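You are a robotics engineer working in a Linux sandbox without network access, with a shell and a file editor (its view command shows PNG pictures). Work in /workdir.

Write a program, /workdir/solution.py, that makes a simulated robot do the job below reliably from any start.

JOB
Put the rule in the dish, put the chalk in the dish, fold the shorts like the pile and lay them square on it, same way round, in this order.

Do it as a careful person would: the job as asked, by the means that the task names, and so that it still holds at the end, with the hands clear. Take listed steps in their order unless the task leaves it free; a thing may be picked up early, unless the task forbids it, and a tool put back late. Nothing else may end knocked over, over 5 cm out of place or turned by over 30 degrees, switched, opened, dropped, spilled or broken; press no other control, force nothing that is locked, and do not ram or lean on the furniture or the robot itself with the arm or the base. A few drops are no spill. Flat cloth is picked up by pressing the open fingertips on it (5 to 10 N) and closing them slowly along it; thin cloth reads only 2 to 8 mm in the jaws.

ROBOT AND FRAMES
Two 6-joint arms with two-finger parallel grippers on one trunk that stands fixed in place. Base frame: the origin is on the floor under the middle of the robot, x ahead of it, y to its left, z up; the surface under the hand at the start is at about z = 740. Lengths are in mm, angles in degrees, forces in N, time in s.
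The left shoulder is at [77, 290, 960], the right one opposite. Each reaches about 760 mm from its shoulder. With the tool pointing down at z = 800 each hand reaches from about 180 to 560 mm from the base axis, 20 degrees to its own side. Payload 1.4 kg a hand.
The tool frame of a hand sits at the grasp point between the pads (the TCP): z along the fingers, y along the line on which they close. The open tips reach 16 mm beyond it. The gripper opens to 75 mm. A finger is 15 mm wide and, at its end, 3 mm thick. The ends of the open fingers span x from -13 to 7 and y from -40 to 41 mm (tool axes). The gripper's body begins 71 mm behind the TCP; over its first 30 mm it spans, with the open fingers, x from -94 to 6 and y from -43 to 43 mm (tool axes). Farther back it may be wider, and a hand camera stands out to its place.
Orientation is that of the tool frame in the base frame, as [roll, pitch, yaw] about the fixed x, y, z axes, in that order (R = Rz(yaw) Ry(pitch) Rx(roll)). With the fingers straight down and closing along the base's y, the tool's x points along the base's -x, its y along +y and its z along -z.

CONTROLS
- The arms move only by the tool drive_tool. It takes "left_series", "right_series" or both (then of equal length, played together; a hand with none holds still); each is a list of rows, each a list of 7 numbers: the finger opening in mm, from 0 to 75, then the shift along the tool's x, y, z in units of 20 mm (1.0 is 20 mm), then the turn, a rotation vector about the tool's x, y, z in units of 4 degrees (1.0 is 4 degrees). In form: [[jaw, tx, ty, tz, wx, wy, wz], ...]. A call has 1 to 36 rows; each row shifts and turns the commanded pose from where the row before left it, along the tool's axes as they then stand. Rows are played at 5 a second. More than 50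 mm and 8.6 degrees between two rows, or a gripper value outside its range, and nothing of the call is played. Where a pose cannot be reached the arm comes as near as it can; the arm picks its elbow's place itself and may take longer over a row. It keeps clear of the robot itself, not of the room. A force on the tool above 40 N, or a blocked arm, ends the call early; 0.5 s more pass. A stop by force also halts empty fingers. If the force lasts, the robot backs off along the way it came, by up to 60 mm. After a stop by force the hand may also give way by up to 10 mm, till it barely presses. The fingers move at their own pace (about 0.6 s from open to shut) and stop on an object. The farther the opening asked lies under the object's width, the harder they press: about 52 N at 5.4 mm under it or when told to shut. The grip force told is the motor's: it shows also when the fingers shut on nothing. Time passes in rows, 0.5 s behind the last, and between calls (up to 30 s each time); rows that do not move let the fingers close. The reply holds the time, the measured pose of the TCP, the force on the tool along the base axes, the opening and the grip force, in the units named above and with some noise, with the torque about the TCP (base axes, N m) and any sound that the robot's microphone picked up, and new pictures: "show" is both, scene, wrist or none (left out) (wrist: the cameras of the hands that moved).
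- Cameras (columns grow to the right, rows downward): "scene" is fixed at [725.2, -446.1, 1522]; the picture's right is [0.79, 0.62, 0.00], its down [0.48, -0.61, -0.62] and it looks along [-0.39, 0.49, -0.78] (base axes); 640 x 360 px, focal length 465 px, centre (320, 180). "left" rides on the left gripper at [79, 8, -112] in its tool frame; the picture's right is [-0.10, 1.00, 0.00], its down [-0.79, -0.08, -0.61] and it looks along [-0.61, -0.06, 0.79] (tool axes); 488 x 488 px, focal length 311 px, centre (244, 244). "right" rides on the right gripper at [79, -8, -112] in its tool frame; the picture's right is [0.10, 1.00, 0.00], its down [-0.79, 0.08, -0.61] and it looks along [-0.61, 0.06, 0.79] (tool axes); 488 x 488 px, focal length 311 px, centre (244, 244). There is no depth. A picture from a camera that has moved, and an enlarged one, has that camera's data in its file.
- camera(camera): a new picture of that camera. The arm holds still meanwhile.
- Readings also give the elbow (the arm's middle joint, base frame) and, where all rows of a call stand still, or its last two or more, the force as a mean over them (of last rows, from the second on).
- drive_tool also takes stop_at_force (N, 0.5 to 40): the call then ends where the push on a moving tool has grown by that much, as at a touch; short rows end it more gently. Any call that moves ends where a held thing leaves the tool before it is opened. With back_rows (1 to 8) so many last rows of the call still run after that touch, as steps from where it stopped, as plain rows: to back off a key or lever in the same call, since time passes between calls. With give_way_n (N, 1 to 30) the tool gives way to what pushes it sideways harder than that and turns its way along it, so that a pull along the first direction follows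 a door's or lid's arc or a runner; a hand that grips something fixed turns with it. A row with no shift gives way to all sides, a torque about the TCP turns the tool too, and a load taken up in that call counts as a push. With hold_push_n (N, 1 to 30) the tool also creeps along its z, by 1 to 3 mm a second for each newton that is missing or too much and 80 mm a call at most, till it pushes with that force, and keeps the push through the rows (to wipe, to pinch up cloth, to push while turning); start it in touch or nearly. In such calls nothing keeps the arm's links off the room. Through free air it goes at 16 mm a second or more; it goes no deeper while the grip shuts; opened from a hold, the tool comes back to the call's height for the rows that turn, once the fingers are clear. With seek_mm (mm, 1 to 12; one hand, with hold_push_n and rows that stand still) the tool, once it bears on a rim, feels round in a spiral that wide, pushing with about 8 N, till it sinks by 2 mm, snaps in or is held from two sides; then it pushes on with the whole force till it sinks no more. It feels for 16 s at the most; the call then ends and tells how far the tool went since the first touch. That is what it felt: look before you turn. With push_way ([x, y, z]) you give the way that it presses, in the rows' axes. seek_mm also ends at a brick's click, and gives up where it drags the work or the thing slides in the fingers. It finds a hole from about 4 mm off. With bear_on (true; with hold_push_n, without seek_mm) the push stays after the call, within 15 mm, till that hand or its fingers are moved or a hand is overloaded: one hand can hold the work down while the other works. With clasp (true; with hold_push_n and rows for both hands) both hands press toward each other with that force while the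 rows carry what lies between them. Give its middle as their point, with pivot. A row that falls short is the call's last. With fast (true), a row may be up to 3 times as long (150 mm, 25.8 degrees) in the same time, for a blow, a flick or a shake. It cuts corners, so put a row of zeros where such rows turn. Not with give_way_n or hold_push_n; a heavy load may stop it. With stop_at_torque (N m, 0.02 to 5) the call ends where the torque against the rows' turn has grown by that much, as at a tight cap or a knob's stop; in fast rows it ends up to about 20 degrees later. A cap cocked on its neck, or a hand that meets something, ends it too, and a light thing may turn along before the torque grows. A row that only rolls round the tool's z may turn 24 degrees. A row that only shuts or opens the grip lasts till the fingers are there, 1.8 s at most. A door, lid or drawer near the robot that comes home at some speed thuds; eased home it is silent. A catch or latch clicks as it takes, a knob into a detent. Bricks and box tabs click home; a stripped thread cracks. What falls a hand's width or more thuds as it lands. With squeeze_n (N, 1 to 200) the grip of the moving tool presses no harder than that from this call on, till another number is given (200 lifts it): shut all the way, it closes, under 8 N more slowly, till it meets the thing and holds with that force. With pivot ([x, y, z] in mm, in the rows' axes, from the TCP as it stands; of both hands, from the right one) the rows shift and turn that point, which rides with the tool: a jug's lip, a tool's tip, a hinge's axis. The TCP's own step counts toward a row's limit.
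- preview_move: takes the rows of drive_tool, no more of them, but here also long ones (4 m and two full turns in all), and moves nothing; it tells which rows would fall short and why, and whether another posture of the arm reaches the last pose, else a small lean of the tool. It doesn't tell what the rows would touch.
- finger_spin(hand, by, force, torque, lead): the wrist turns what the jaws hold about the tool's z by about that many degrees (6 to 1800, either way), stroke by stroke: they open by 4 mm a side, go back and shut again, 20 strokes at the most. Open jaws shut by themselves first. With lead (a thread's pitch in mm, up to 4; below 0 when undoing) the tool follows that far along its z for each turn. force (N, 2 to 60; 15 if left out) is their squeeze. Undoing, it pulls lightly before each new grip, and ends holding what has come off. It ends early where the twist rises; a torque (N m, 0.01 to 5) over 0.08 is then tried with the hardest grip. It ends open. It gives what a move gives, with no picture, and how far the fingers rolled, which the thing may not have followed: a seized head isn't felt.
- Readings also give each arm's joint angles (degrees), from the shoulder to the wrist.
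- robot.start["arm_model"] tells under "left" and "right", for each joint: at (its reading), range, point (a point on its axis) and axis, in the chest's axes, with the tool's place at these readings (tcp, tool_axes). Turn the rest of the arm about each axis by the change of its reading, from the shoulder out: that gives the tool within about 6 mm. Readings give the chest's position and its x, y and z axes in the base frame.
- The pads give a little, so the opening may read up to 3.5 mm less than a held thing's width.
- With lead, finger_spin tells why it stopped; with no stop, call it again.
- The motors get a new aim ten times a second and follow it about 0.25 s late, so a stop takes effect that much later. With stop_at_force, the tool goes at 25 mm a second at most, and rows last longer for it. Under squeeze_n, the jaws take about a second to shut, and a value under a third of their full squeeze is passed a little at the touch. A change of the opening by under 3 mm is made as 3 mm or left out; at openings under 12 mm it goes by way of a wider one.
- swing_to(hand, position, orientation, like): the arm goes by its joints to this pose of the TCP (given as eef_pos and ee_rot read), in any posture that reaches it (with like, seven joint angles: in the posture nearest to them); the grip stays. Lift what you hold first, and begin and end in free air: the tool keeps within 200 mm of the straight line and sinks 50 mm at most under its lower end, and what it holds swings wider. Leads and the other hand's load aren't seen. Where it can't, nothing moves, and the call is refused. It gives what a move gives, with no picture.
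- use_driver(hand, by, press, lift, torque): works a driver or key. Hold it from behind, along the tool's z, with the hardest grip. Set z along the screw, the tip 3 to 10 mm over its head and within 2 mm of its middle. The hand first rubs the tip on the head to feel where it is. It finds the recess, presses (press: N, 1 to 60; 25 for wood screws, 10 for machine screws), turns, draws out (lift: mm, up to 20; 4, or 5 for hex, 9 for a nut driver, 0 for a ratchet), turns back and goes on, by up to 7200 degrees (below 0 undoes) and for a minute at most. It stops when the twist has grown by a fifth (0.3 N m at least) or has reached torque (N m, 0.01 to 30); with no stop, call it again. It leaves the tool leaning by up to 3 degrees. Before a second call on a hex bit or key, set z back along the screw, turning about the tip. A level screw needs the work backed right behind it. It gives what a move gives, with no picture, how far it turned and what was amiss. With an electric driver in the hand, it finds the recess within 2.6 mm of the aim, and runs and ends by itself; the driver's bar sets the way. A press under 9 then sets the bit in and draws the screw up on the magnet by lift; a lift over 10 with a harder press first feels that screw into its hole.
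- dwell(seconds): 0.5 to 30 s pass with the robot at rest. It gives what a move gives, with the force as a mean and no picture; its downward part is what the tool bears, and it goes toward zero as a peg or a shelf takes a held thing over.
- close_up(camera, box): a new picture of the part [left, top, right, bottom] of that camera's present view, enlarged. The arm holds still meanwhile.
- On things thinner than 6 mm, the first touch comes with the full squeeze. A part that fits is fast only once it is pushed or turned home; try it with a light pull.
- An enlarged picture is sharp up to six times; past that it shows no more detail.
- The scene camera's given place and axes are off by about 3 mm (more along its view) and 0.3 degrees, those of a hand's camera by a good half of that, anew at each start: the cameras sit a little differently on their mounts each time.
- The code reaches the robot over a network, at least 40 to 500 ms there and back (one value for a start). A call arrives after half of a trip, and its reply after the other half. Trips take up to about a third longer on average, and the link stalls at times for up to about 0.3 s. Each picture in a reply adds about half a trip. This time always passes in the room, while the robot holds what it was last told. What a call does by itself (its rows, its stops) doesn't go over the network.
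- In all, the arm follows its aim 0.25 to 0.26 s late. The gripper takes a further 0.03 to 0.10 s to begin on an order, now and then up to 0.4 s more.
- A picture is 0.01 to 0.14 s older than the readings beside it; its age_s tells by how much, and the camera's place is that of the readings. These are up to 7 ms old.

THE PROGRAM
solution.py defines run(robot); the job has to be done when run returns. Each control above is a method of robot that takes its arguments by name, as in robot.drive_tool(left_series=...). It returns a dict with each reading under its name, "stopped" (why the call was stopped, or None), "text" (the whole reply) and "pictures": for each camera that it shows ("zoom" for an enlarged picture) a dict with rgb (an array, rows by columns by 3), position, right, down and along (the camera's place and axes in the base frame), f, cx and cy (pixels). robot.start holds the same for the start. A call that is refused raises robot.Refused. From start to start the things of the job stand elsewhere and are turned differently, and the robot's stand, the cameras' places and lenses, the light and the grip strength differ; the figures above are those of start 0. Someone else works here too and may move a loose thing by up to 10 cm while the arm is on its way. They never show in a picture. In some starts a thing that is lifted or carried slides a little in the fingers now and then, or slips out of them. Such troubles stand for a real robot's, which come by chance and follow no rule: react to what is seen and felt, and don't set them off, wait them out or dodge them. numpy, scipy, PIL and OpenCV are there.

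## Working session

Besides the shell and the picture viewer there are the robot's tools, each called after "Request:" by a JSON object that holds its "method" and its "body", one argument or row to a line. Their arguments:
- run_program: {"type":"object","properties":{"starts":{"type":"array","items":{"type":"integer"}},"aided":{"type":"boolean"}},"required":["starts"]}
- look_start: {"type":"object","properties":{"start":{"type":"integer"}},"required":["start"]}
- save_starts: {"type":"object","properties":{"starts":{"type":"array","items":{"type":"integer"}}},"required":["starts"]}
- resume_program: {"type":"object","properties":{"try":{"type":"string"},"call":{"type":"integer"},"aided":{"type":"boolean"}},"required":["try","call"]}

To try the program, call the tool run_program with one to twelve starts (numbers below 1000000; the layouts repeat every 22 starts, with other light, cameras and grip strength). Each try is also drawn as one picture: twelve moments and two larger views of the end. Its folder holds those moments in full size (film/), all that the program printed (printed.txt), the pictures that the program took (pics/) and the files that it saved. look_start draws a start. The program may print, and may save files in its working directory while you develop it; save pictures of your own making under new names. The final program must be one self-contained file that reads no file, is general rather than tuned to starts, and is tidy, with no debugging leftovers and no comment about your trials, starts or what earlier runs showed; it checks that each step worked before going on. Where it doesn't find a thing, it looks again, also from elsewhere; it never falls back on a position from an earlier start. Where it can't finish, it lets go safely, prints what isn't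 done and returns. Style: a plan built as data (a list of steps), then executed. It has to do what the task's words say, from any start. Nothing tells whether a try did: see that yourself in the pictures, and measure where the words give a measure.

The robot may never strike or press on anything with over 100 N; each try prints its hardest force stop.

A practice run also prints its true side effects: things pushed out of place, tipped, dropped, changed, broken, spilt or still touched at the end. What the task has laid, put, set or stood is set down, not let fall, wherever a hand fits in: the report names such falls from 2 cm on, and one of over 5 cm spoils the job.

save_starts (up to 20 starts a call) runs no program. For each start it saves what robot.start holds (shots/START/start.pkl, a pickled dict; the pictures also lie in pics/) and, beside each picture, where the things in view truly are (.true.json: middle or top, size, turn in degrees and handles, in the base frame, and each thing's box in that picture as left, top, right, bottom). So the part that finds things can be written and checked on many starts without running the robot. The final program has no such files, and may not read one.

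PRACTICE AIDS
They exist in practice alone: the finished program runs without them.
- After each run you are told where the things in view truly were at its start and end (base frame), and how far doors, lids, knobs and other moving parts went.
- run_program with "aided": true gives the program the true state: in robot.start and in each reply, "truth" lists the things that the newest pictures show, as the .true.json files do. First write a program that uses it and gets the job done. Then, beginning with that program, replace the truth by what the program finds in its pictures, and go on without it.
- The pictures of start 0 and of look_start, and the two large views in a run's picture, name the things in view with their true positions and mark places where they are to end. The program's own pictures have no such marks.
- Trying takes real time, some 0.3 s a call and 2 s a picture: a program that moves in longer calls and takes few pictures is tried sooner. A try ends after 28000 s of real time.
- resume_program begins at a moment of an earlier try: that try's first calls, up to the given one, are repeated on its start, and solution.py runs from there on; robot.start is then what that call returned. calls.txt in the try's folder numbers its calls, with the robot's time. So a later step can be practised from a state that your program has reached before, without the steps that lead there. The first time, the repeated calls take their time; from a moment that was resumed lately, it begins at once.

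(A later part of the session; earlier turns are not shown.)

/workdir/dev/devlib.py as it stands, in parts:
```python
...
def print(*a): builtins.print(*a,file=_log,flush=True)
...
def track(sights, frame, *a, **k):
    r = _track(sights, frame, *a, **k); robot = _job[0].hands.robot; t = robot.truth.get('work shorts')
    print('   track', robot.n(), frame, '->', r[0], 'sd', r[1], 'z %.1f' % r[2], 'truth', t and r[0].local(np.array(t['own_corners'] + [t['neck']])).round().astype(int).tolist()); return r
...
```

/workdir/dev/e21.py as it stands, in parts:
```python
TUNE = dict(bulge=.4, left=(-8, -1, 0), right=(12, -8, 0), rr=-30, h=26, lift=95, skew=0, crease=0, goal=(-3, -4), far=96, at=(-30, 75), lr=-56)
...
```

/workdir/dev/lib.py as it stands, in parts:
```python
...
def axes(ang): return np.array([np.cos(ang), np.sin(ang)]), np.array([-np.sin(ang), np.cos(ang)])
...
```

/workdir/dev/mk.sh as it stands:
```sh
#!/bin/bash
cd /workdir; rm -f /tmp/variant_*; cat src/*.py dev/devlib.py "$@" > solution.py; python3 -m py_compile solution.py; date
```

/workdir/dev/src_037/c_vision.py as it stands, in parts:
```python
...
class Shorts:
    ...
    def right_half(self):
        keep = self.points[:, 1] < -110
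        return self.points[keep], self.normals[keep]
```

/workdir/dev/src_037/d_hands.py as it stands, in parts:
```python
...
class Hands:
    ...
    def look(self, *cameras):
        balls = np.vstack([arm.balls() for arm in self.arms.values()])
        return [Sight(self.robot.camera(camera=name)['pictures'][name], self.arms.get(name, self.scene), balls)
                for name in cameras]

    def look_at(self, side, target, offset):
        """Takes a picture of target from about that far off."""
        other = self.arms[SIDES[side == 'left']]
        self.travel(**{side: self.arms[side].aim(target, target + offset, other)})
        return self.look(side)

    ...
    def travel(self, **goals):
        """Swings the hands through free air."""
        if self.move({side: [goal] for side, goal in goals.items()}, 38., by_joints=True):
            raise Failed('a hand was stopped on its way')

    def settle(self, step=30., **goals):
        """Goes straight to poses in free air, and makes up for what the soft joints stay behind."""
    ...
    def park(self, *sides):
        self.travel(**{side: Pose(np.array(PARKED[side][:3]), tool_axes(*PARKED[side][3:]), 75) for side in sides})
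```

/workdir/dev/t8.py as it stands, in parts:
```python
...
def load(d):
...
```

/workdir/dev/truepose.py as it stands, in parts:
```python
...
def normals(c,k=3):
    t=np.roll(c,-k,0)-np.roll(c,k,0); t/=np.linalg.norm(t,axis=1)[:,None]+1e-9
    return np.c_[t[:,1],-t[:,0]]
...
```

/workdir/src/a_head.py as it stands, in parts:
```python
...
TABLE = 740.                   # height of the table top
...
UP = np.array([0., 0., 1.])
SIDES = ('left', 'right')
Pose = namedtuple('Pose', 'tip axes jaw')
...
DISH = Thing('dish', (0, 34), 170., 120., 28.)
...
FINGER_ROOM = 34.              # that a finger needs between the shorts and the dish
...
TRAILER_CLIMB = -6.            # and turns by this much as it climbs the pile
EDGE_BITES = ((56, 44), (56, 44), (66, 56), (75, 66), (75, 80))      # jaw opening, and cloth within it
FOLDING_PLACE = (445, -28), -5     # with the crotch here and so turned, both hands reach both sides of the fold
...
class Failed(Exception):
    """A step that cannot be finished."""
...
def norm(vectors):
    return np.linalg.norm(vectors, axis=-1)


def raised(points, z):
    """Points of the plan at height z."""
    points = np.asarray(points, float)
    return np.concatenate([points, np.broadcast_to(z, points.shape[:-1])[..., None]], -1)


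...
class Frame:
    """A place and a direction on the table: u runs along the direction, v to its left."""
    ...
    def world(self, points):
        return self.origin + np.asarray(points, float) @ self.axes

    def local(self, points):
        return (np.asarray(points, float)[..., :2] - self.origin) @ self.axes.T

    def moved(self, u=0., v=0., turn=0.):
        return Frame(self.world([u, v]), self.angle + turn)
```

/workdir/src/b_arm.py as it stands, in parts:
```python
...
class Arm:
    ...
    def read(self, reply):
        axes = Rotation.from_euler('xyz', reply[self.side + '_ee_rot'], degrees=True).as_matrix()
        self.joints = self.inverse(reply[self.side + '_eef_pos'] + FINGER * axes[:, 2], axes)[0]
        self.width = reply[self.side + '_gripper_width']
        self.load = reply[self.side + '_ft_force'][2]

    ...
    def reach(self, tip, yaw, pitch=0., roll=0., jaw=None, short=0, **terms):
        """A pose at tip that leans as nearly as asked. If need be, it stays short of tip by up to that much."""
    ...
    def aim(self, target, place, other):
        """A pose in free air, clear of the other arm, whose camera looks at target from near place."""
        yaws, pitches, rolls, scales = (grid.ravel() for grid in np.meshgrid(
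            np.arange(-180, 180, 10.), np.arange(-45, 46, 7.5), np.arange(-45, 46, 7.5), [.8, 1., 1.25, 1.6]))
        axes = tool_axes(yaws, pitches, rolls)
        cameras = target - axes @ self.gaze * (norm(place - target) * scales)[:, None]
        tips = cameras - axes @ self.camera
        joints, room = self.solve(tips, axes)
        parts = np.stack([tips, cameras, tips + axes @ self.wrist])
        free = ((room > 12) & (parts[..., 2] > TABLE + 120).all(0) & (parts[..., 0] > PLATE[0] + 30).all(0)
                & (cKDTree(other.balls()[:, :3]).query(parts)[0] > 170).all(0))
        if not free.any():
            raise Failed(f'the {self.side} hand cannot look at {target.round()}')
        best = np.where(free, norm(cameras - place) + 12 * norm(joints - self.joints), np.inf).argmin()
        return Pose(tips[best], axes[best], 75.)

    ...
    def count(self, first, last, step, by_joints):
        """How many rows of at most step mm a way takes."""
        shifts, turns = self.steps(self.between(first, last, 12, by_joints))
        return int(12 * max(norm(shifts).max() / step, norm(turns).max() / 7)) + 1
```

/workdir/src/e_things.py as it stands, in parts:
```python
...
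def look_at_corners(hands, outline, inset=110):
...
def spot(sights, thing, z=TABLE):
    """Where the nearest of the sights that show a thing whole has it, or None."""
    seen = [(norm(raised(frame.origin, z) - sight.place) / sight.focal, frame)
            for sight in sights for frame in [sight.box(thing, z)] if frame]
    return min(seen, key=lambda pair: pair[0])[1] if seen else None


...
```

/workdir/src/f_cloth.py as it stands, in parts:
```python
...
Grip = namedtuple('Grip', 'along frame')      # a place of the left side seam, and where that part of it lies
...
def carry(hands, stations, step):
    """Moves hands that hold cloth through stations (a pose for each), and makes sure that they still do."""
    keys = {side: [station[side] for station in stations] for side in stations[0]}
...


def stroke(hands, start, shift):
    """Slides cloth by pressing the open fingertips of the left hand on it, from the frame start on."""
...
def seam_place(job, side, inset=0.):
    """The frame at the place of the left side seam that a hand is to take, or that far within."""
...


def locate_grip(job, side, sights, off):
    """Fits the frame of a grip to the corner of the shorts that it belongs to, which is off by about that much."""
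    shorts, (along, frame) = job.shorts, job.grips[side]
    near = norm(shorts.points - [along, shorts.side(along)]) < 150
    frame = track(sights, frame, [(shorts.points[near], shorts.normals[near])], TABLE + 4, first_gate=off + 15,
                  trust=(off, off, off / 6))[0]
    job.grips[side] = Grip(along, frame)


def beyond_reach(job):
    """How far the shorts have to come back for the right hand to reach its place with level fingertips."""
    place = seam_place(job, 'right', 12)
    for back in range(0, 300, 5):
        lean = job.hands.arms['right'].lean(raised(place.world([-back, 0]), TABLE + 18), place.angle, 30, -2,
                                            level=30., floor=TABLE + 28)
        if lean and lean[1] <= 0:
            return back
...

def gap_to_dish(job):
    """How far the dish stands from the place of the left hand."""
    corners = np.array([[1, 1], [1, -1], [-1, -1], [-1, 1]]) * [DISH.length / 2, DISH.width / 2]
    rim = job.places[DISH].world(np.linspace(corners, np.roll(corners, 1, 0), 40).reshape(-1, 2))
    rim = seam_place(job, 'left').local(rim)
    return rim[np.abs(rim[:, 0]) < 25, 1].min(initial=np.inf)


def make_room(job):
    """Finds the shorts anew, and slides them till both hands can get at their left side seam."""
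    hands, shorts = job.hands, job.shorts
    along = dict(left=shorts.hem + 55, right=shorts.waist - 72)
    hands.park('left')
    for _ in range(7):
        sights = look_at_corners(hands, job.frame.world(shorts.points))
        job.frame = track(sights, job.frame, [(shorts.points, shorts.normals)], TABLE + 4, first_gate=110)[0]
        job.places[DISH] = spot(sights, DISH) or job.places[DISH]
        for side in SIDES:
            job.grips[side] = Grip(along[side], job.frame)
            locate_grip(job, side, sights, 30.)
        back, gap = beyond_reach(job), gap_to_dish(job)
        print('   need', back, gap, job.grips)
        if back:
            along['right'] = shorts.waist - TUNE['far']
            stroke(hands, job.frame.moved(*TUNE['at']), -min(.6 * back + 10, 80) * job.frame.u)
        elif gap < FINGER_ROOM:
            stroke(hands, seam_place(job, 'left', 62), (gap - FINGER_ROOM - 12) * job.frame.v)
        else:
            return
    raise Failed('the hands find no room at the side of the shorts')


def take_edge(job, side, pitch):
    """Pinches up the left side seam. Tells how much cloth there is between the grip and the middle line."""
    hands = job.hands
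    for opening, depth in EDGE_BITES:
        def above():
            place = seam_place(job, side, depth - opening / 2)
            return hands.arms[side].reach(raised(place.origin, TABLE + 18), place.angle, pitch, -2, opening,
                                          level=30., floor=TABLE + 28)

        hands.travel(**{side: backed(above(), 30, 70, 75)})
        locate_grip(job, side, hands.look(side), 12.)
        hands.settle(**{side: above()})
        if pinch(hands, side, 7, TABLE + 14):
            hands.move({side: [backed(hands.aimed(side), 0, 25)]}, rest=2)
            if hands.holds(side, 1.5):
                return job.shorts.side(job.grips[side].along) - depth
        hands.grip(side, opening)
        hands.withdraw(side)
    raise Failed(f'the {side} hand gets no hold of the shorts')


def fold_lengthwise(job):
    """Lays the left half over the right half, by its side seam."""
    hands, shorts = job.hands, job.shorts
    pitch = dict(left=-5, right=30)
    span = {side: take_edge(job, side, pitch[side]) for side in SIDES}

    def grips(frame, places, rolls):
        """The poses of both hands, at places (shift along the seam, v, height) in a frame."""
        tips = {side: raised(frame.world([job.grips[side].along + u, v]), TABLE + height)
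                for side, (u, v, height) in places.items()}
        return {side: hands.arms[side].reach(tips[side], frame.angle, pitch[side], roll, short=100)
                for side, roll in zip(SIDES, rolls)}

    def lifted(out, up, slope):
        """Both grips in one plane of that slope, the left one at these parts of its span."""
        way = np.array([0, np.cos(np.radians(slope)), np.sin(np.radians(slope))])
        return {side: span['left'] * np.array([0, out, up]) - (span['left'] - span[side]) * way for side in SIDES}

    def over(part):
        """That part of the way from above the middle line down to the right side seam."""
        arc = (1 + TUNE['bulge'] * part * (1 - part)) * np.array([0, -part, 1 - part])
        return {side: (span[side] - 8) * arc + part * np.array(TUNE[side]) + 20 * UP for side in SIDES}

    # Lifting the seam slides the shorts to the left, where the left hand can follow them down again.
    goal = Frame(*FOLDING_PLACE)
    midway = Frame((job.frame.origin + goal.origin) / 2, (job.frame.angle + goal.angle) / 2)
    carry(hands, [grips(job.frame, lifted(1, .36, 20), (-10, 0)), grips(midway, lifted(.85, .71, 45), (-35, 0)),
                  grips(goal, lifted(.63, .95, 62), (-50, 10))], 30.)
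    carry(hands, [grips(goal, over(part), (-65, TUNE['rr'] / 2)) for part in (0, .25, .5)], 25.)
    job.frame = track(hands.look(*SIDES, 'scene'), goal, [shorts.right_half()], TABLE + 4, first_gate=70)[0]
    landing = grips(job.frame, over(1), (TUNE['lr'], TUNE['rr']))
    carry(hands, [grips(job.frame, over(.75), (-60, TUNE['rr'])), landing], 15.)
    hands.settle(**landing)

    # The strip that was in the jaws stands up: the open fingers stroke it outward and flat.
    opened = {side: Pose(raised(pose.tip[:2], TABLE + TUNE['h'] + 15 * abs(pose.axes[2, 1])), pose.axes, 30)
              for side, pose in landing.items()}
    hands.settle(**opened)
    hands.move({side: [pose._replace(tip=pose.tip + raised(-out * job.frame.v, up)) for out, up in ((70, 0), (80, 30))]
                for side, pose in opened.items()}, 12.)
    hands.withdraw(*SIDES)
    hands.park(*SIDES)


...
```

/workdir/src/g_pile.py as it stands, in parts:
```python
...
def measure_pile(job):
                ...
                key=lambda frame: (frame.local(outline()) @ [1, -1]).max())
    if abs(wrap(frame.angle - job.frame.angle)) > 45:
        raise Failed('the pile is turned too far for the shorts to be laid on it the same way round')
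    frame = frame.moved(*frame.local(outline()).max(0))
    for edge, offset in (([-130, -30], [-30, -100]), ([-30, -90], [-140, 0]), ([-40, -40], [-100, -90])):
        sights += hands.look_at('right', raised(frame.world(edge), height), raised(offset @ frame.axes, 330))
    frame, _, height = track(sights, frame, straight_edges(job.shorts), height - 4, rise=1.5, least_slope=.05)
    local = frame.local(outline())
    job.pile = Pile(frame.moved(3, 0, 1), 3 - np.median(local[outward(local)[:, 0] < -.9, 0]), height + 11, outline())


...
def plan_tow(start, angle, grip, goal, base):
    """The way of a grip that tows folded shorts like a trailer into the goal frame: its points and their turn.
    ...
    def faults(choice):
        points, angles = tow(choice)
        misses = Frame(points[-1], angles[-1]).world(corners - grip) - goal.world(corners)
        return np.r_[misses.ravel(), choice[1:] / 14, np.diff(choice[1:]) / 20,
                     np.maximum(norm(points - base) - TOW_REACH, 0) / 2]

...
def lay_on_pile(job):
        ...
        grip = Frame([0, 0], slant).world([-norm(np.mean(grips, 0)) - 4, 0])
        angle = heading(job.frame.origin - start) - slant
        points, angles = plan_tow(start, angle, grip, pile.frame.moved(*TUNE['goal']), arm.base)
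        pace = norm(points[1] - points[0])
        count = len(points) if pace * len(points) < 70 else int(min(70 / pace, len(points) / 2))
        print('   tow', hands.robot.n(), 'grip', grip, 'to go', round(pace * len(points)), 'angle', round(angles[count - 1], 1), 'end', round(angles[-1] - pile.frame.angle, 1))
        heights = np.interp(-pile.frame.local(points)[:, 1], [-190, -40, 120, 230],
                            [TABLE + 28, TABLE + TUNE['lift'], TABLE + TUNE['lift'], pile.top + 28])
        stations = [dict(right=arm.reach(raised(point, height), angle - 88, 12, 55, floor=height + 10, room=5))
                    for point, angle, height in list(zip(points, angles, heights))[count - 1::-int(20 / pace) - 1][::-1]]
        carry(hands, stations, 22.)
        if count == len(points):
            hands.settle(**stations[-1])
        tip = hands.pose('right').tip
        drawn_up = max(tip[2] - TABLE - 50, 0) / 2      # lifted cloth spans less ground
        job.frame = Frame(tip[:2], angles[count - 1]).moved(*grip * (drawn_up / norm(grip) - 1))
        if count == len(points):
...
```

```bash
cd /workdir && cat > dev/t24.py <<'E'
exec(open('/workdir/dev/off.py').read())
for d in sys.argv[1:]:
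    L=pickle.load(open(d+'/log.pkl','rb')); print(d); pile=None; tip=None
    for i,(n,kw,r) in enumerate(L):
        for t in r.get('truth',[]):
            if t['name']=='folded shorts' and t['centre'][2]>756: pile=t
    f=Frame(pile['centre'][:2],pile['yaw']+90).moved(139,158.5); last=None
    for i,(n,kw,r) in enumerate(L):
        if 'true_tips' in r: tip=r['true_tips']['right'][0]
        t=[t for t in r.get('truth',[]) if t['name']=='work shorts']
        if t and i>135 and r.get('clock',300)>280:
            P=np.array(t[0]['own_corners']+[t[0]['neck']]); Q=np.c_[f.local(P),P[:,2]-740].round().astype(int)
            if Q[0,1]<200 and (last is None or np.abs(Q-last).max()>5): print('  ',i,'tip',np.r_[f.local(tip),tip[2]-740].round().astype(int).tolist(),'bottom hem',Q[0].tolist(),'top hem',Q[1].tolist(),'waist',Q[2].tolist(),'neck',Q[4].tolist()); last=Q
E
python3 dev/t24.py runs/039_start{13,46,6,10,16,3,19,12,5}
```

```text
runs/039_start13
   198 tip [-131, 134, 39] bottom hem [-10, 158, 2] top hem [54, 156, 1] waist [85, 310, 4] neck [-15, 476, 16]
   202 tip [-108, 62, 71] bottom hem [-5, 84, 2] top hem [64, 93, 1] waist [75, 265, 5] neck [-55, 409, 15]
   206 tip [-90, -1, 86] bottom hem [0, 37, 2] top hem [75, 39, 1] waist [70, 216, 4] neck [-73, 345, 15]
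   210 tip [-87, -56, 78] bottom hem [-2, 19, 1] top hem [79, 1, 1] waist [65, 173, 4] neck [-81, 299, 15]
   211 tip [-84, -60, 80] bottom hem [-4, 11, 1] top hem [80, -3, 1] waist [65, 169, 4] neck [-83, 293, 16]
   214 tip [-87, -114, 84] bottom hem [-29, 4, 20] top hem [74, -67, 1] waist [77, 102, 4] neck [-61, 237, 16]
   218 tip [-102, -177, 65] bottom hem [-34, -53, 33] top hem [73, -134, 1] waist [88, 24, 3] neck [-33, 174, 15]
   222 tip [-140, -218, 48] bottom hem [-47, -104, 34] top hem [47, -205, 2] waist [83, -52, 2] neck [-6, 120, 12]
   226 tip [-194, -236, 47] bottom hem [-74, -147, 34] top hem [-10, -260, 2] waist [59, -114, 2] neck [9, 68, 11]
   227 tip [-229, -232, 40] bottom hem [-97, -164, 34] top hem [-40, -289, 29] waist [40, -143, 3] neck [18, 42, 24]
   228 tip [-251, -227, 41] bottom hem [-111, -170, 34] top hem [-68, -296, 33] waist [28, -162, 12] neck [23, 26, 37]
   229 tip [-255, -278, 43] bottom hem [-128, -200, 34] top hem [-65, -324, 25] waist [18, -180, 30] neck [-16, 3, 54]
   231 tip [-264, -268, 46] bottom hem [-130, -202, 34] top hem [-78, -329, 27] waist [16, -183, 31] neck [-15, 2, 54]
runs/039_start46
   146 tip [-130, 236, 23] bottom hem [-3, 167, 1] top hem [27, 165, 9] waist [123, 285, 4] neck [124, 480, 13]
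   150 tip [-121, 169, 28] bottom hem [17, 124, 1] top hem [46, 127, 10] waist [120, 265, 4] neck [82, 456, 13]
   154 tip [-105, 92, 62] bottom hem [29, 65, 1] top hem [59, 73, 6] waist [108, 228, 4] neck [32, 408, 13]
   158 tip [-92, 29, 88] bottom hem [27, 3, 1] top hem [59, 13, 4] waist [100, 181, 4] neck [1, 350, 12]
   162 tip [-83, -40, 89] bottom hem [7, -12, 1] top hem [66, -35, 2] waist [94, 135, 4] neck [-24, 291, 13]
   166 tip [-86, -94, 88] bottom hem [-19, 11, 29] top hem [58, -74, 2] waist [91, 77, 4] neck [-19, 237, 13]
   170 tip [-101, -151, 78] bottom hem [-34, -49, 37] top hem [48, -134, 2] waist [93, 7, 4] neck [-1, 178, 13]
   174 tip [-132, -194, 58] bottom hem [-56, -90, 37] top hem [28, -201, 4] waist [82, -63, 2] neck [21, 122, 10]
   178 tip [-189, -207, 55] bottom hem [-89, -121, 36] top hem [-22, -255, 31] waist [54, -122, 3] neck [29, 70, 8]
   179 tip [-220, -225, 54] bottom hem [-116, -146, 35] top hem [-58, -285, 33] waist [29, -157, 6] neck [24, 34, 23]
   180 tip [-247, -246, 50] bottom hem [-139, -169, 36] top hem [-86, -308, 33] waist [14, -188, 30] neck [13, 3, 48]
   182 tip [-253, -262, 63] bottom hem [-151, -186, 35] top hem [-96, -329, 30] waist [7, -202, 34] neck [-2, -10, 49]
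runs/039_start6
   141 tip [-193, 260, 18] bottom hem [-70, 197, 1] top hem [-42, 188, 6] waist [62, 309, 3] neck [64, 503, 14]
   146 tip [-176, 192, 23] bottom hem [-45, 155, 1] top hem [-16, 152, 6] waist [60, 293, 3] neck [22, 482, 14]
   150 tip [-153, 130, 44] bottom hem [-20, 111, 1] top hem [9, 112, 6] waist [59, 268, 3] neck [-15, 447, 14]
   154 tip [-121, 59, 76] bottom hem [1, 49, 1] top hem [29, 56, 3] waist [55, 224, 3] neck [-53, 385, 14]
   158 tip [-96, -1, 88] bottom hem [16, 5, 1] top hem [48, 14, 2] waist [55, 185, 3] neck [-76, 327, 14]
   162 tip [-75, -64, 89] bottom hem [-3, 12, 1] top hem [64, -35, 1] waist [61, 134, 3] neck [-84, 262, 14]
   166 tip [-74, -116, 80] bottom hem [-4, -6, 32] top hem [67, -73, 1] waist [78, 81, 3] neck [-52, 223, 16]
   170 tip [-89, -172, 62] bottom hem [-5, -68, 33] top hem [61, -144, 1] waist [91, 0, 2] neck [-8, 163, 16]
   174 tip [-135, -215, 59] bottom hem [-28, -133, 33] top hem [24, -209, 9] waist [78, -86, 1] neck [21, 94, 9]
   175 tip [-192, -217, 51] bottom hem [-66, -164, 33] top hem [-32, -252, 32] waist [47, -129, 2] neck [27, 55, 10]
   176 tip [-218, -223, 50] bottom hem [-89, -179, 33] top hem [-60, -268, 33] waist [31, -152, 13] neck [22, 33, 24]
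   177 tip [-245, -256, 55] bottom hem [-116, -215, 33] top hem [-86, -299, 33] waist [9, -188, 33] neck [-5, 0, 51]
   179 tip [-250, -252, 52] bottom hem [-119, -216, 33] top hem [-94, -306, 34] waist [6, -189, 33] neck [-4, -2, 51]
runs/039_start10
   152 tip [-127, 194, 23] bottom hem [19, 161, 2] top hem [45, 169, 8] waist [99, 320, 4] neck [33, 504, 13]
   154 tip [-103, 129, 45] bottom hem [44, 125, 1] top hem [69, 136, 8] waist [91, 296, 4] neck [-9, 462, 14]
   158 tip [-73, 59, 73] bottom hem [63, 66, 1] top hem [88, 76, 6] waist [85, 246, 4] neck [-49, 389, 13]
   162 tip [-57, -2, 82] bottom hem [69, 10, 1] top hem [100, 21, 2] waist [90, 191, 4] neck [-49, 328, 14]
   163 tip [-56, -5, 85] bottom hem [68, 4, 1] top hem [101, 16, 2] waist [90, 187, 4] neck [-49, 324, 13]
   166 tip [-56, -53, 81] bottom hem [78, -48, 1] top hem [105, -36, 4] waist [101, 134, 4] neck [-29, 279, 14]
   170 tip [-72, -113, 83] bottom hem [55, -127, 1] top hem [86, -127, 4] waist [114, 39, 3] neck [13, 207, 14]
   174 tip [-111, -162, 75] bottom hem [21, -187, 1] top hem [51, -191, 4] waist [104, -43, 3] neck [46, 144, 12]
   178 tip [-171, -179, 61] bottom hem [-25, -228, 32] top hem [-7, -244, 35] waist [68, -109, 2] neck [56, 86, 8]
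   179 tip [-212, -203, 58] bottom hem [-68, -262, 33] top hem [-51, -280, 39] waist [38, -143, 4] neck [25, 49, 8]
   180 tip [-247, -239, 48] bottom hem [-101, -297, 33] top hem [-83, -315, 38] waist [14, -183, 31] neck [7, 10, 48]
   182 tip [-252, -251, 61] bottom hem [-108, -311, 33] top hem [-91, -330, 36] waist [6, -194, 33] neck [-4, -1, 48]
   183 tip [-257, -246, 52] bottom hem [-115, -312, 33] top hem [-98, -330, 38] waist [4, -196, 34] neck [-3, -3, 48]
runs/039_start16
   149 tip [-168, 194, 24] bottom hem [-6, 193, 2] top hem [21, 211, 3] waist [35, 340, 5] neck [-47, 517, 10]
   153 tip [-138, 134, 43] bottom hem [20, 154, 2] top hem [45, 176, 3] waist [37, 307, 5] neck [-74, 467, 10]
   157 tip [-105, 67, 70] bottom hem [43, 96, 1] top hem [67, 122, 2] waist [40, 261, 5] neck [-98, 397, 9]
   161 tip [-80, 8, 86] bottom hem [60, 34, 1] top hem [84, 62, 2] waist [50, 209, 5] neck [-105, 329, 9]
   165 tip [-65, -50, 88] bottom hem [76, -24, 1] top hem [100, 3, 2] waist [65, 150, 5] neck [-87, 272, 9]
   169 tip [-66, -105, 83] bottom hem [74, -83, 1] top hem [101, -61, 4] waist [88, 88, 5] neck [-45, 230, 10]
   173 tip [-87, -161, 76] bottom hem [61, -141, 1] top hem [91, -132, 5] waist [100, 0, 4] neck [2, 168, 9]
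   177 tip [-134, -206, 65] bottom hem [16, -207, 1] top hem [48, -210, 2] waist [80, -84, 2] neck [26, 101, 5]
   178 tip [-188, -229, 60] bottom hem [-28, -248, 20] top hem [-8, -259, 14] waist [48, -138, 3] neck [19, 52, 10]
   179 tip [-223, -220, 49] bottom hem [-58, -257, 33] top hem [-41, -272, 34] waist [30, -155, 15] neck [21, 36, 21]
   180 tip [-245, -259, 56] bottom hem [-79, -291, 33] top hem [-60, -308, 32] waist [10, -186, 34] neck [-8, 7, 43]
runs/039_start3
   150 tip [-79, 219, 23] bottom hem [77, 187, 1] top hem [103, 176, 2] waist [165, 299, 4] neck [139, 494, 11]
   154 tip [-79, 157, 35] bottom hem [80, 142, 1] top hem [106, 134, 2] waist [153, 264, 4] neck [104, 454, 11]
   158 tip [-76, 85, 64] bottom hem [74, 77, 1] top hem [101, 72, 2] waist [136, 212, 4] neck [63, 394, 10]
   162 tip [-76, 23, 89] bottom hem [62, 14, 1] top hem [93, 12, 2] waist [123, 163, 4] neck [31, 336, 10]
   166 tip [-81, -41, 87] bottom hem [61, -39, 1] top hem [92, -40, 2] waist [112, 111, 4] neck [8, 278, 10]
   170 tip [-88, -96, 89] bottom hem [50, -91, 1] top hem [83, -94, 3] waist [106, 55, 4] neck [10, 226, 11]
   174 tip [-111, -150, 80] bottom hem [33, -147, 1] top hem [62, -153, 2] waist [100, -21, 3] neck [33, 163, 10]
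   178 tip [-157, -184, 60] bottom hem [3, -204, 19] top hem [23, -216, 14] waist [77, -94, 2] neck [54, 99, 7]
   182 tip [-216, -203, 59] bottom hem [-56, -252, 33] top hem [-37, -268, 34] waist [37, -155, 4] neck [43, 39, 11]
   183 tip [-252, -246, 54] bottom hem [-93, -298, 33] top hem [-75, -315, 34] waist [11, -203, 30] neck [19, -11, 47]
   185 tip [-258, -258, 58] bottom hem [-100, -311, 33] top hem [-81, -326, 35] waist [5, -214, 33] neck [11, -21, 48]
runs/039_start19
   152 tip [-71, 220, 22] bottom hem [82, 179, 3] top hem [93, 190, 13] waist [162, 326, 3] neck [126, 499, 22]
   154 tip [-65, 160, 34] bottom hem [88, 134, 2] top hem [99, 145, 12] waist [154, 289, 3] neck [101, 457, 22]
   158 tip [-63, 88, 62] bottom hem [83, 66, 1] top hem [94, 78, 10] waist [139, 229, 3] neck [70, 392, 22]
   162 tip [-64, 28, 88] bottom hem [72, 0, 1] top hem [85, 14, 6] waist [124, 173, 3] neck [42, 328, 22]
   166 tip [-67, -34, 87] bottom hem [72, -49, 1] top hem [86, -35, 5] waist [113, 126, 3] neck [19, 275, 22]
   170 tip [-79, -92, 88] bottom hem [61, -96, 1] top hem [76, -83, 6] waist [108, 71, 3] neck [17, 218, 22]
   174 tip [-105, -143, 76] bottom hem [38, -151, 1] top hem [54, -142, 7] waist [101, -4, 2] neck [38, 156, 22]
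   178 tip [-150, -180, 60] bottom hem [6, -202, 19] top hem [17, -208, 28] waist [78, -78, 2] neck [51, 90, 18]
   182 tip [-203, -207, 60] bottom hem [-44, -252, 33] top hem [-38, -261, 44] waist [43, -137, 2] neck [42, 30, 21]
   183 tip [-225, -220, 55] bottom hem [-67, -271, 33] top hem [-61, -280, 44] waist [28, -158, 11] neck [33, 7, 37]
   184 tip [-239, -248, 50] bottom hem [-83, -297, 34] top hem [-76, -306, 43] waist [19, -182, 28] neck [14, -18, 52]
   186 tip [-250, -261, 59] bottom hem [-96, -315, 32] top hem [-90, -323, 43] waist [8, -200, 33] neck [2, -34, 53]
runs/039_start12
   179 tip [-146, 142, 41] bottom hem [-11, 183, 1] top hem [10, 201, 6] waist [-30, 371, 2] neck [-165, 481, 21]
   183 tip [-109, 91, 62] bottom hem [21, 127, 1] top hem [39, 147, 4] waist [-13, 319, 2] neck [-156, 415, 21]
   187 tip [-84, 36, 80] bottom hem [40, 62, 1] top hem [57, 84, 2] waist [6, 263, 2] neck [-139, 358, 21]
   188 tip [-82, 35, 81] bottom hem [40, 53, 1] top hem [58, 77, 2] waist [8, 256, 2] neck [-136, 351, 21]
   191 tip [-64, -25, 84] bottom hem [56, -30, 1] top hem [81, -1, 2] waist [40, 181, 2] neck [-101, 283, 21]
   195 tip [-62, -85, 84] bottom hem [46, -76, 1] top hem [80, -58, 2] waist [65, 124, 3] neck [-64, 239, 22]
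   199 tip [-77, -140, 79] bottom hem [34, -137, 1] top hem [69, -123, 2] waist [90, 43, 2] neck [-10, 183, 22]
   203 tip [-120, -179, 61] bottom hem [12, -189, 4] top hem [45, -183, 2] waist [86, -29, 1] neck [22, 128, 20]
   207 tip [-171, -216, 63] bottom hem [-30, -246, 21] top hem [-3, -247, 24] waist [55, -92, 1] neck [15, 71, 18]
   208 tip [-221, -207, 52] bottom hem [-78, -262, 33] top hem [-57, -266, 38] waist [32, -123, 12] neck [20, 42, 21]
   209 tip [-252, -241, 51] bottom hem [-114, -302, 33] top hem [-91, -307, 37] waist [7, -159, 34] neck [-10, 7, 55]
   211 tip [-257, -252, 59] bottom hem [-120, -312, 32] top hem [-97, -317, 36] waist [0, -169, 35] neck [-16, -3, 56]
runs/039_start5
   152 tip [-83, 175, 25] bottom hem [61, 192, 1] top hem [86, 182, 11] waist [123, 342, 5] neck [33, 514, 10]
   156 tip [-70, 119, 47] bottom hem [67, 147, 1] top hem [93, 139, 8] waist [112, 306, 5] neck [0, 465, 10]
   160 tip [-58, 54, 77] bottom hem [69, 83, 1] top hem [95, 78, 4] waist [102, 253, 5] neck [-31, 398, 10]
   164 tip [-51, 6, 89] bottom hem [69, 23, 1] top hem [97, 18, 3] waist [104, 197, 5] neck [-30, 340, 10]
   168 tip [-50, -46, 83] bottom hem [72, -31, 1] top hem [99, -36, 6] waist [112, 143, 5] neck [-15, 291, 10]
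   172 tip [-66, -96, 84] bottom hem [54, -88, 1] top hem [82, -97, 6] waist [115, 77, 5] neck [9, 242, 10]
   176 tip [-99, -144, 79] bottom hem [18, -145, 1] top hem [47, -172, 2] waist [111, -2, 4] neck [32, 178, 9]
   180 tip [-152, -178, 66] bottom hem [-11, -194, 33] top hem [4, -226, 21] waist [82, -80, 3] neck [47, 111, 7]
   184 tip [-209, -208, 61] bottom hem [-67, -243, 33] top hem [-57, -279, 31] waist [43, -141, 5] neck [32, 51, 6]
   185 tip [-231, -218, 52] bottom hem [-88, -258, 33] top hem [-79, -294, 34] waist [29, -161, 13] neck [27, 32, 21]
   186 tip [-263, -243, 55] bottom hem [-124, -292, 33] top hem [-118, -328, 25] waist [4, -202, 36] neck [10, -9, 44]
   188 tip [-267, -248, 58] bottom hem [-129, -297, 33] top hem [-124, -332, 23] waist [1, -207, 36] neck [6, -13, 44]
```

```bash
cd /workdir && rm -rf dev/src_039 && cp -r src dev/src_039 && python3 - <<'E'
import re
def sub(f,a,b):
    s=open(f).read(); assert s.count(a)==1,(f,a,s.count(a)); open(f,'w').write(s.replace(a,b))
F='src/f_cloth.py'
s=open(F).read()
a=s.index('def locate_grip'); b=s.index('def gap_to_dish')
s=s[:a]+'''def locate_grip(job, side, sights, off):
    """Fits a grip to its corner of the shorts, which is off by about that much, and keeps it in the hand's reach."""
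    shorts, frame = job.shorts, job.grips[side].frame
    best = dict(left=shorts.hem + 55, right=shorts.waist - 72)[side]
    near = norm(shorts.points - [best, shorts.side(best)]) < 150
    frame = track(sights, frame, [(shorts.points[near], shorts.normals[near])], TABLE + 4, first_gate=off + 15,
                  trust=(off, off, off / 6))[0]
    for along in np.arange(best, 0, -4 * np.sign(best)):
        job.grips[side] = Grip(along, frame)
        lean = job.hands.arms[side].lean(raised(seam_place(job, side, 10).origin, TABLE + 18), frame.angle, 30, -2,
                                         level=30., floor=TABLE + 28)
        if lean and lean[1] <= 0:
            return


'''+s[b:]
a=s.index('def make_room'); b=s.index('def take_edge')
s=s[:a]+'''def make_room(job):
    """Finds the shorts anew, and slides them till both hands can get at their left side seam."""
    hands, shorts = job.hands, job.shorts
    hands.park('left')
    for _ in range(7):
        sights = look_at_corners(hands, job.frame.world(shorts.points))
        job.frame = track(sights, job.frame, [(shorts.points, shorts.normals)], TABLE + 4, first_gate=110)[0]
        job.places[DISH] = spot(sights, DISH) or job.places[DISH]
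        for side in SIDES:
            job.grips[side] = Grip(0., job.frame)
            locate_grip(job, side, sights, 30.)
        too_far, gap = shorts.waist - TUNE['far'] - job.grips['right'].along, gap_to_dish(job)
        print('   need', round(too_far), round(gap, 1), job.grips)
        if too_far > 0:
            stroke(hands, job.frame.moved(*TUNE['at']), -min(.6 * too_far + 15, 80) * job.frame.u)
        elif gap < FINGER_ROOM:
            stroke(hands, seam_place(job, 'left', 62), (gap - FINGER_ROOM - 12) * job.frame.v)
        else:
            return
    raise Failed('the hands find no room at the side of the shorts')


'''+s[b:]
a=s.index('def fold_lengthwise'); b=s.index('    # The strip that was')
s=s[:a]+'''def fold_lengthwise(job):
    """Lays the left half over the right half, by its side seam."""
    hands, shorts = job.hands, job.shorts
    span = {side: take_edge(job, side, pitch) for side, pitch in zip(SIDES, (-5, 30))}

    def grips(frame, places, left_roll, *right_lean):
        """The poses of both hands, at places (shift along the seam, v, height) in a frame."""
        tips = {side: raised(frame.world([job.grips[side].along + u, v]), TABLE + height)
                for side, (u, v, height) in places.items()}
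        return {side: hands.arms[side].reach(tips[side], frame.angle + yaw, pitch, roll, short=100)
                for side, (yaw, pitch, roll) in zip(SIDES, ((0, 2, left_roll), right_lean))}

    def lifted(out, up, slope):
        """Both grips in one plane of that slope, the left one at these parts of its span."""
        way = np.array([0, np.cos(np.radians(slope)), np.sin(np.radians(slope))])
        return {side: span['left'] * np.array([0, out, up]) - (span['left'] - span[side]) * way for side in SIDES}

    def over(part):
        """That part of the way from above the middle line down to the right side seam."""
        arc = (1 + TUNE['bulge'] * part * (1 - part)) * np.array([0, -part, 1 - part])
        return {side: (span[side] - 8) * arc + part * np.array(TUNE[side]) + 20 * UP for side in SIDES}

    # Lifting the seam slides the shorts to the left, where the left hand can follow them down again.
    # The right hand is turned outward meanwhile, so that the seam cannot catch on its camera.
    goal = Frame(*FOLDING_PLACE)
    midway = Frame((job.frame.origin + goal.origin) / 2, (job.frame.angle + goal.angle) / 2)
    carry(hands, [grips(job.frame, lifted(1, .36, 20), -10, 12, 30, 0),
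                  grips(midway, lifted(.85, .71, 45), -35, 24, 30, 0),
                  grips(goal, lifted(.63, .95, 62), -50, 28, 30, 0)], 30.)
    carry(hands, [grips(goal, over(part), -65, 28, 30, -5) for part in (0, .25, .5)], 25.)
    job.frame = track(hands.look(*SIDES, 'scene'), goal, [shorts.right_half()], TABLE + 4, first_gate=70)[0]
    carry(hands, [grips(job.frame, over(.75), -64, 24, 32, -15), grips(job.frame, over(1), -62, 20, 36, TUNE['rr'])], 15.)
    landing = grips(job.frame, over(1), -62, TUNE['ry'], 40, TUNE['rr'])
    hands.settle(**landing)

'''+s[b:]
open(F,'w').write(s)
G='src/g_pile.py'
sub(G,"frame.moved(3, 0, 1)","frame.moved(3, 6, 1.3)")
sub(G,"""        return np.r_[misses.ravel(), choice[1:] / 14, np.diff(choice[1:]) / 20,
""","""        u, v = goal.local(points).T
        foul = np.maximum(HEM_CLEARANCE - u, 0) * np.interp(v, [-70, -30, 10, 50], [0, 1, 1, 0])
        return np.r_[misses.ravel(), choice[1:] / 14, np.diff(choice[1:]) / 20, foul / 4,
""")
sub(G,"floor=height + 10, room=5))","short=40, floor=height + 10, room=5))")
sub('src/a_head.py',"EDGE_BITES =","HEM_CLEARANCE = -58.           # the grip crosses the pile's spine this near its end, so the hems miss that corner\nEDGE_BITES =")
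sub('src/b_arm.py','''        if not free.any():
            raise Failed(f'the {self.side} hand cannot look at {target.round()}')
        best = np.where(free, norm(cameras - place) + 12 * norm(joints - self.joints), np.inf).argmin()
        return Pose(tips[best], axes[best], 75.)''','''        best = np.where(free, norm(cameras - place) + 12 * norm(joints - self.joints), np.inf).argmin()
        return Pose(tips[best], axes[best], 75.) if free.any() else None''')
sub('src/b_arm.py','whose camera looks at target from near place."""','whose camera looks at target from near place, or None."""')
sub('src/d_hands.py','''        """Takes a picture of target from about that far off."""
        other = self.arms[SIDES[side == 'left']]
        self.travel(**{side: self.arms[side].aim(target, target + offset, other)})
''','''        """Takes a picture of target from about that far off, if the hand can get there."""
        pose = self.arms[side].aim(target, target + offset, self.arms[SIDES[side == 'left']])
        if pose is None:
            return []
        self.travel(**{side: pose})
''')
E
sed -e '1s/.*/TUNE = dict(bulge=.4, left=(-8, -1, 0), right=(12, -8, 0), rr=-25, ry=6, h=26, lift=95, skew=2, crease=0, goal=(-3, -3), far=100, at=(-30, 75))/' -e 's/^def setup.*/def setup(v): TUNE.update(ry=[4, 16][v % 2])/' dev/e21.py > dev/e22.py
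cat > dev/t25.py <<'E'
exec(open('/workdir/dev/off.py').read())
goal=Frame((592,-620),3)
for st,ang in (((-193,260),0),((-150,270),-5),((-79,280),-8),((-160,250),10),((-200,300),-15)):
  for HEM_CLEARANCE in (-999,-58):
    P,A=plan_tow(goal.world(st),goal.angle+ang,np.array([-254.,-262.]),goal,np.array([60,-300.]))
    Q=goal.local(P); print(st,ang,HEM_CLEARANCE,'u at v=0',np.interp(0,Q[::-1,1],Q[::-1,0]).round(),'max angle',(A.max()-3).round(),'end',Q[-1].round(),round(A[-1]-3,1))
E
python3 dev/t25.py
```

```text
(-193, 260) 0 -999 u at v=0 -85.0 max angle 46.0 end [-254. -262.] 0.0
(-193, 260) 0 -58 u at v=0 -56.0 max angle 47.0 end [-254. -262.] 0.0
(-150, 270) -5 -999 u at v=0 -84.0 max angle 39.0 end [-254. -262.] 0.0
(-150, 270) -5 -58 u at v=0 -58.0 max angle 40.0 end [-254. -262.] 0.0
(-79, 280) -8 -999 u at v=0 -79.0 max angle 28.0 end [-254. -262.] 0.0
(-79, 280) -8 -58 u at v=0 -55.0 max angle 29.0 end [-254. -262.] -0.0
(-160, 250) 10 -999 u at v=0 -78.0 max angle 44.0 end [-254. -262.] 0.0
(-160, 250) 10 -58 u at v=0 -56.0 max angle 45.0 end [-254. -262.] 0.0
(-200, 300) -15 -999 u at v=0 -87.0 max angle 45.0 end [-254. -262.] 0.0
(-200, 300) -15 -58 u at v=0 -58.0 max angle 46.0 end [-254. -262.] 0.0
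```

```bash
cd /workdir && sed -i "s/^SKIP = .*/SKIP = ()/" dev/e22.py && dev/mk.sh dev/e22.py
```

```text
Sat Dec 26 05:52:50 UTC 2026
```

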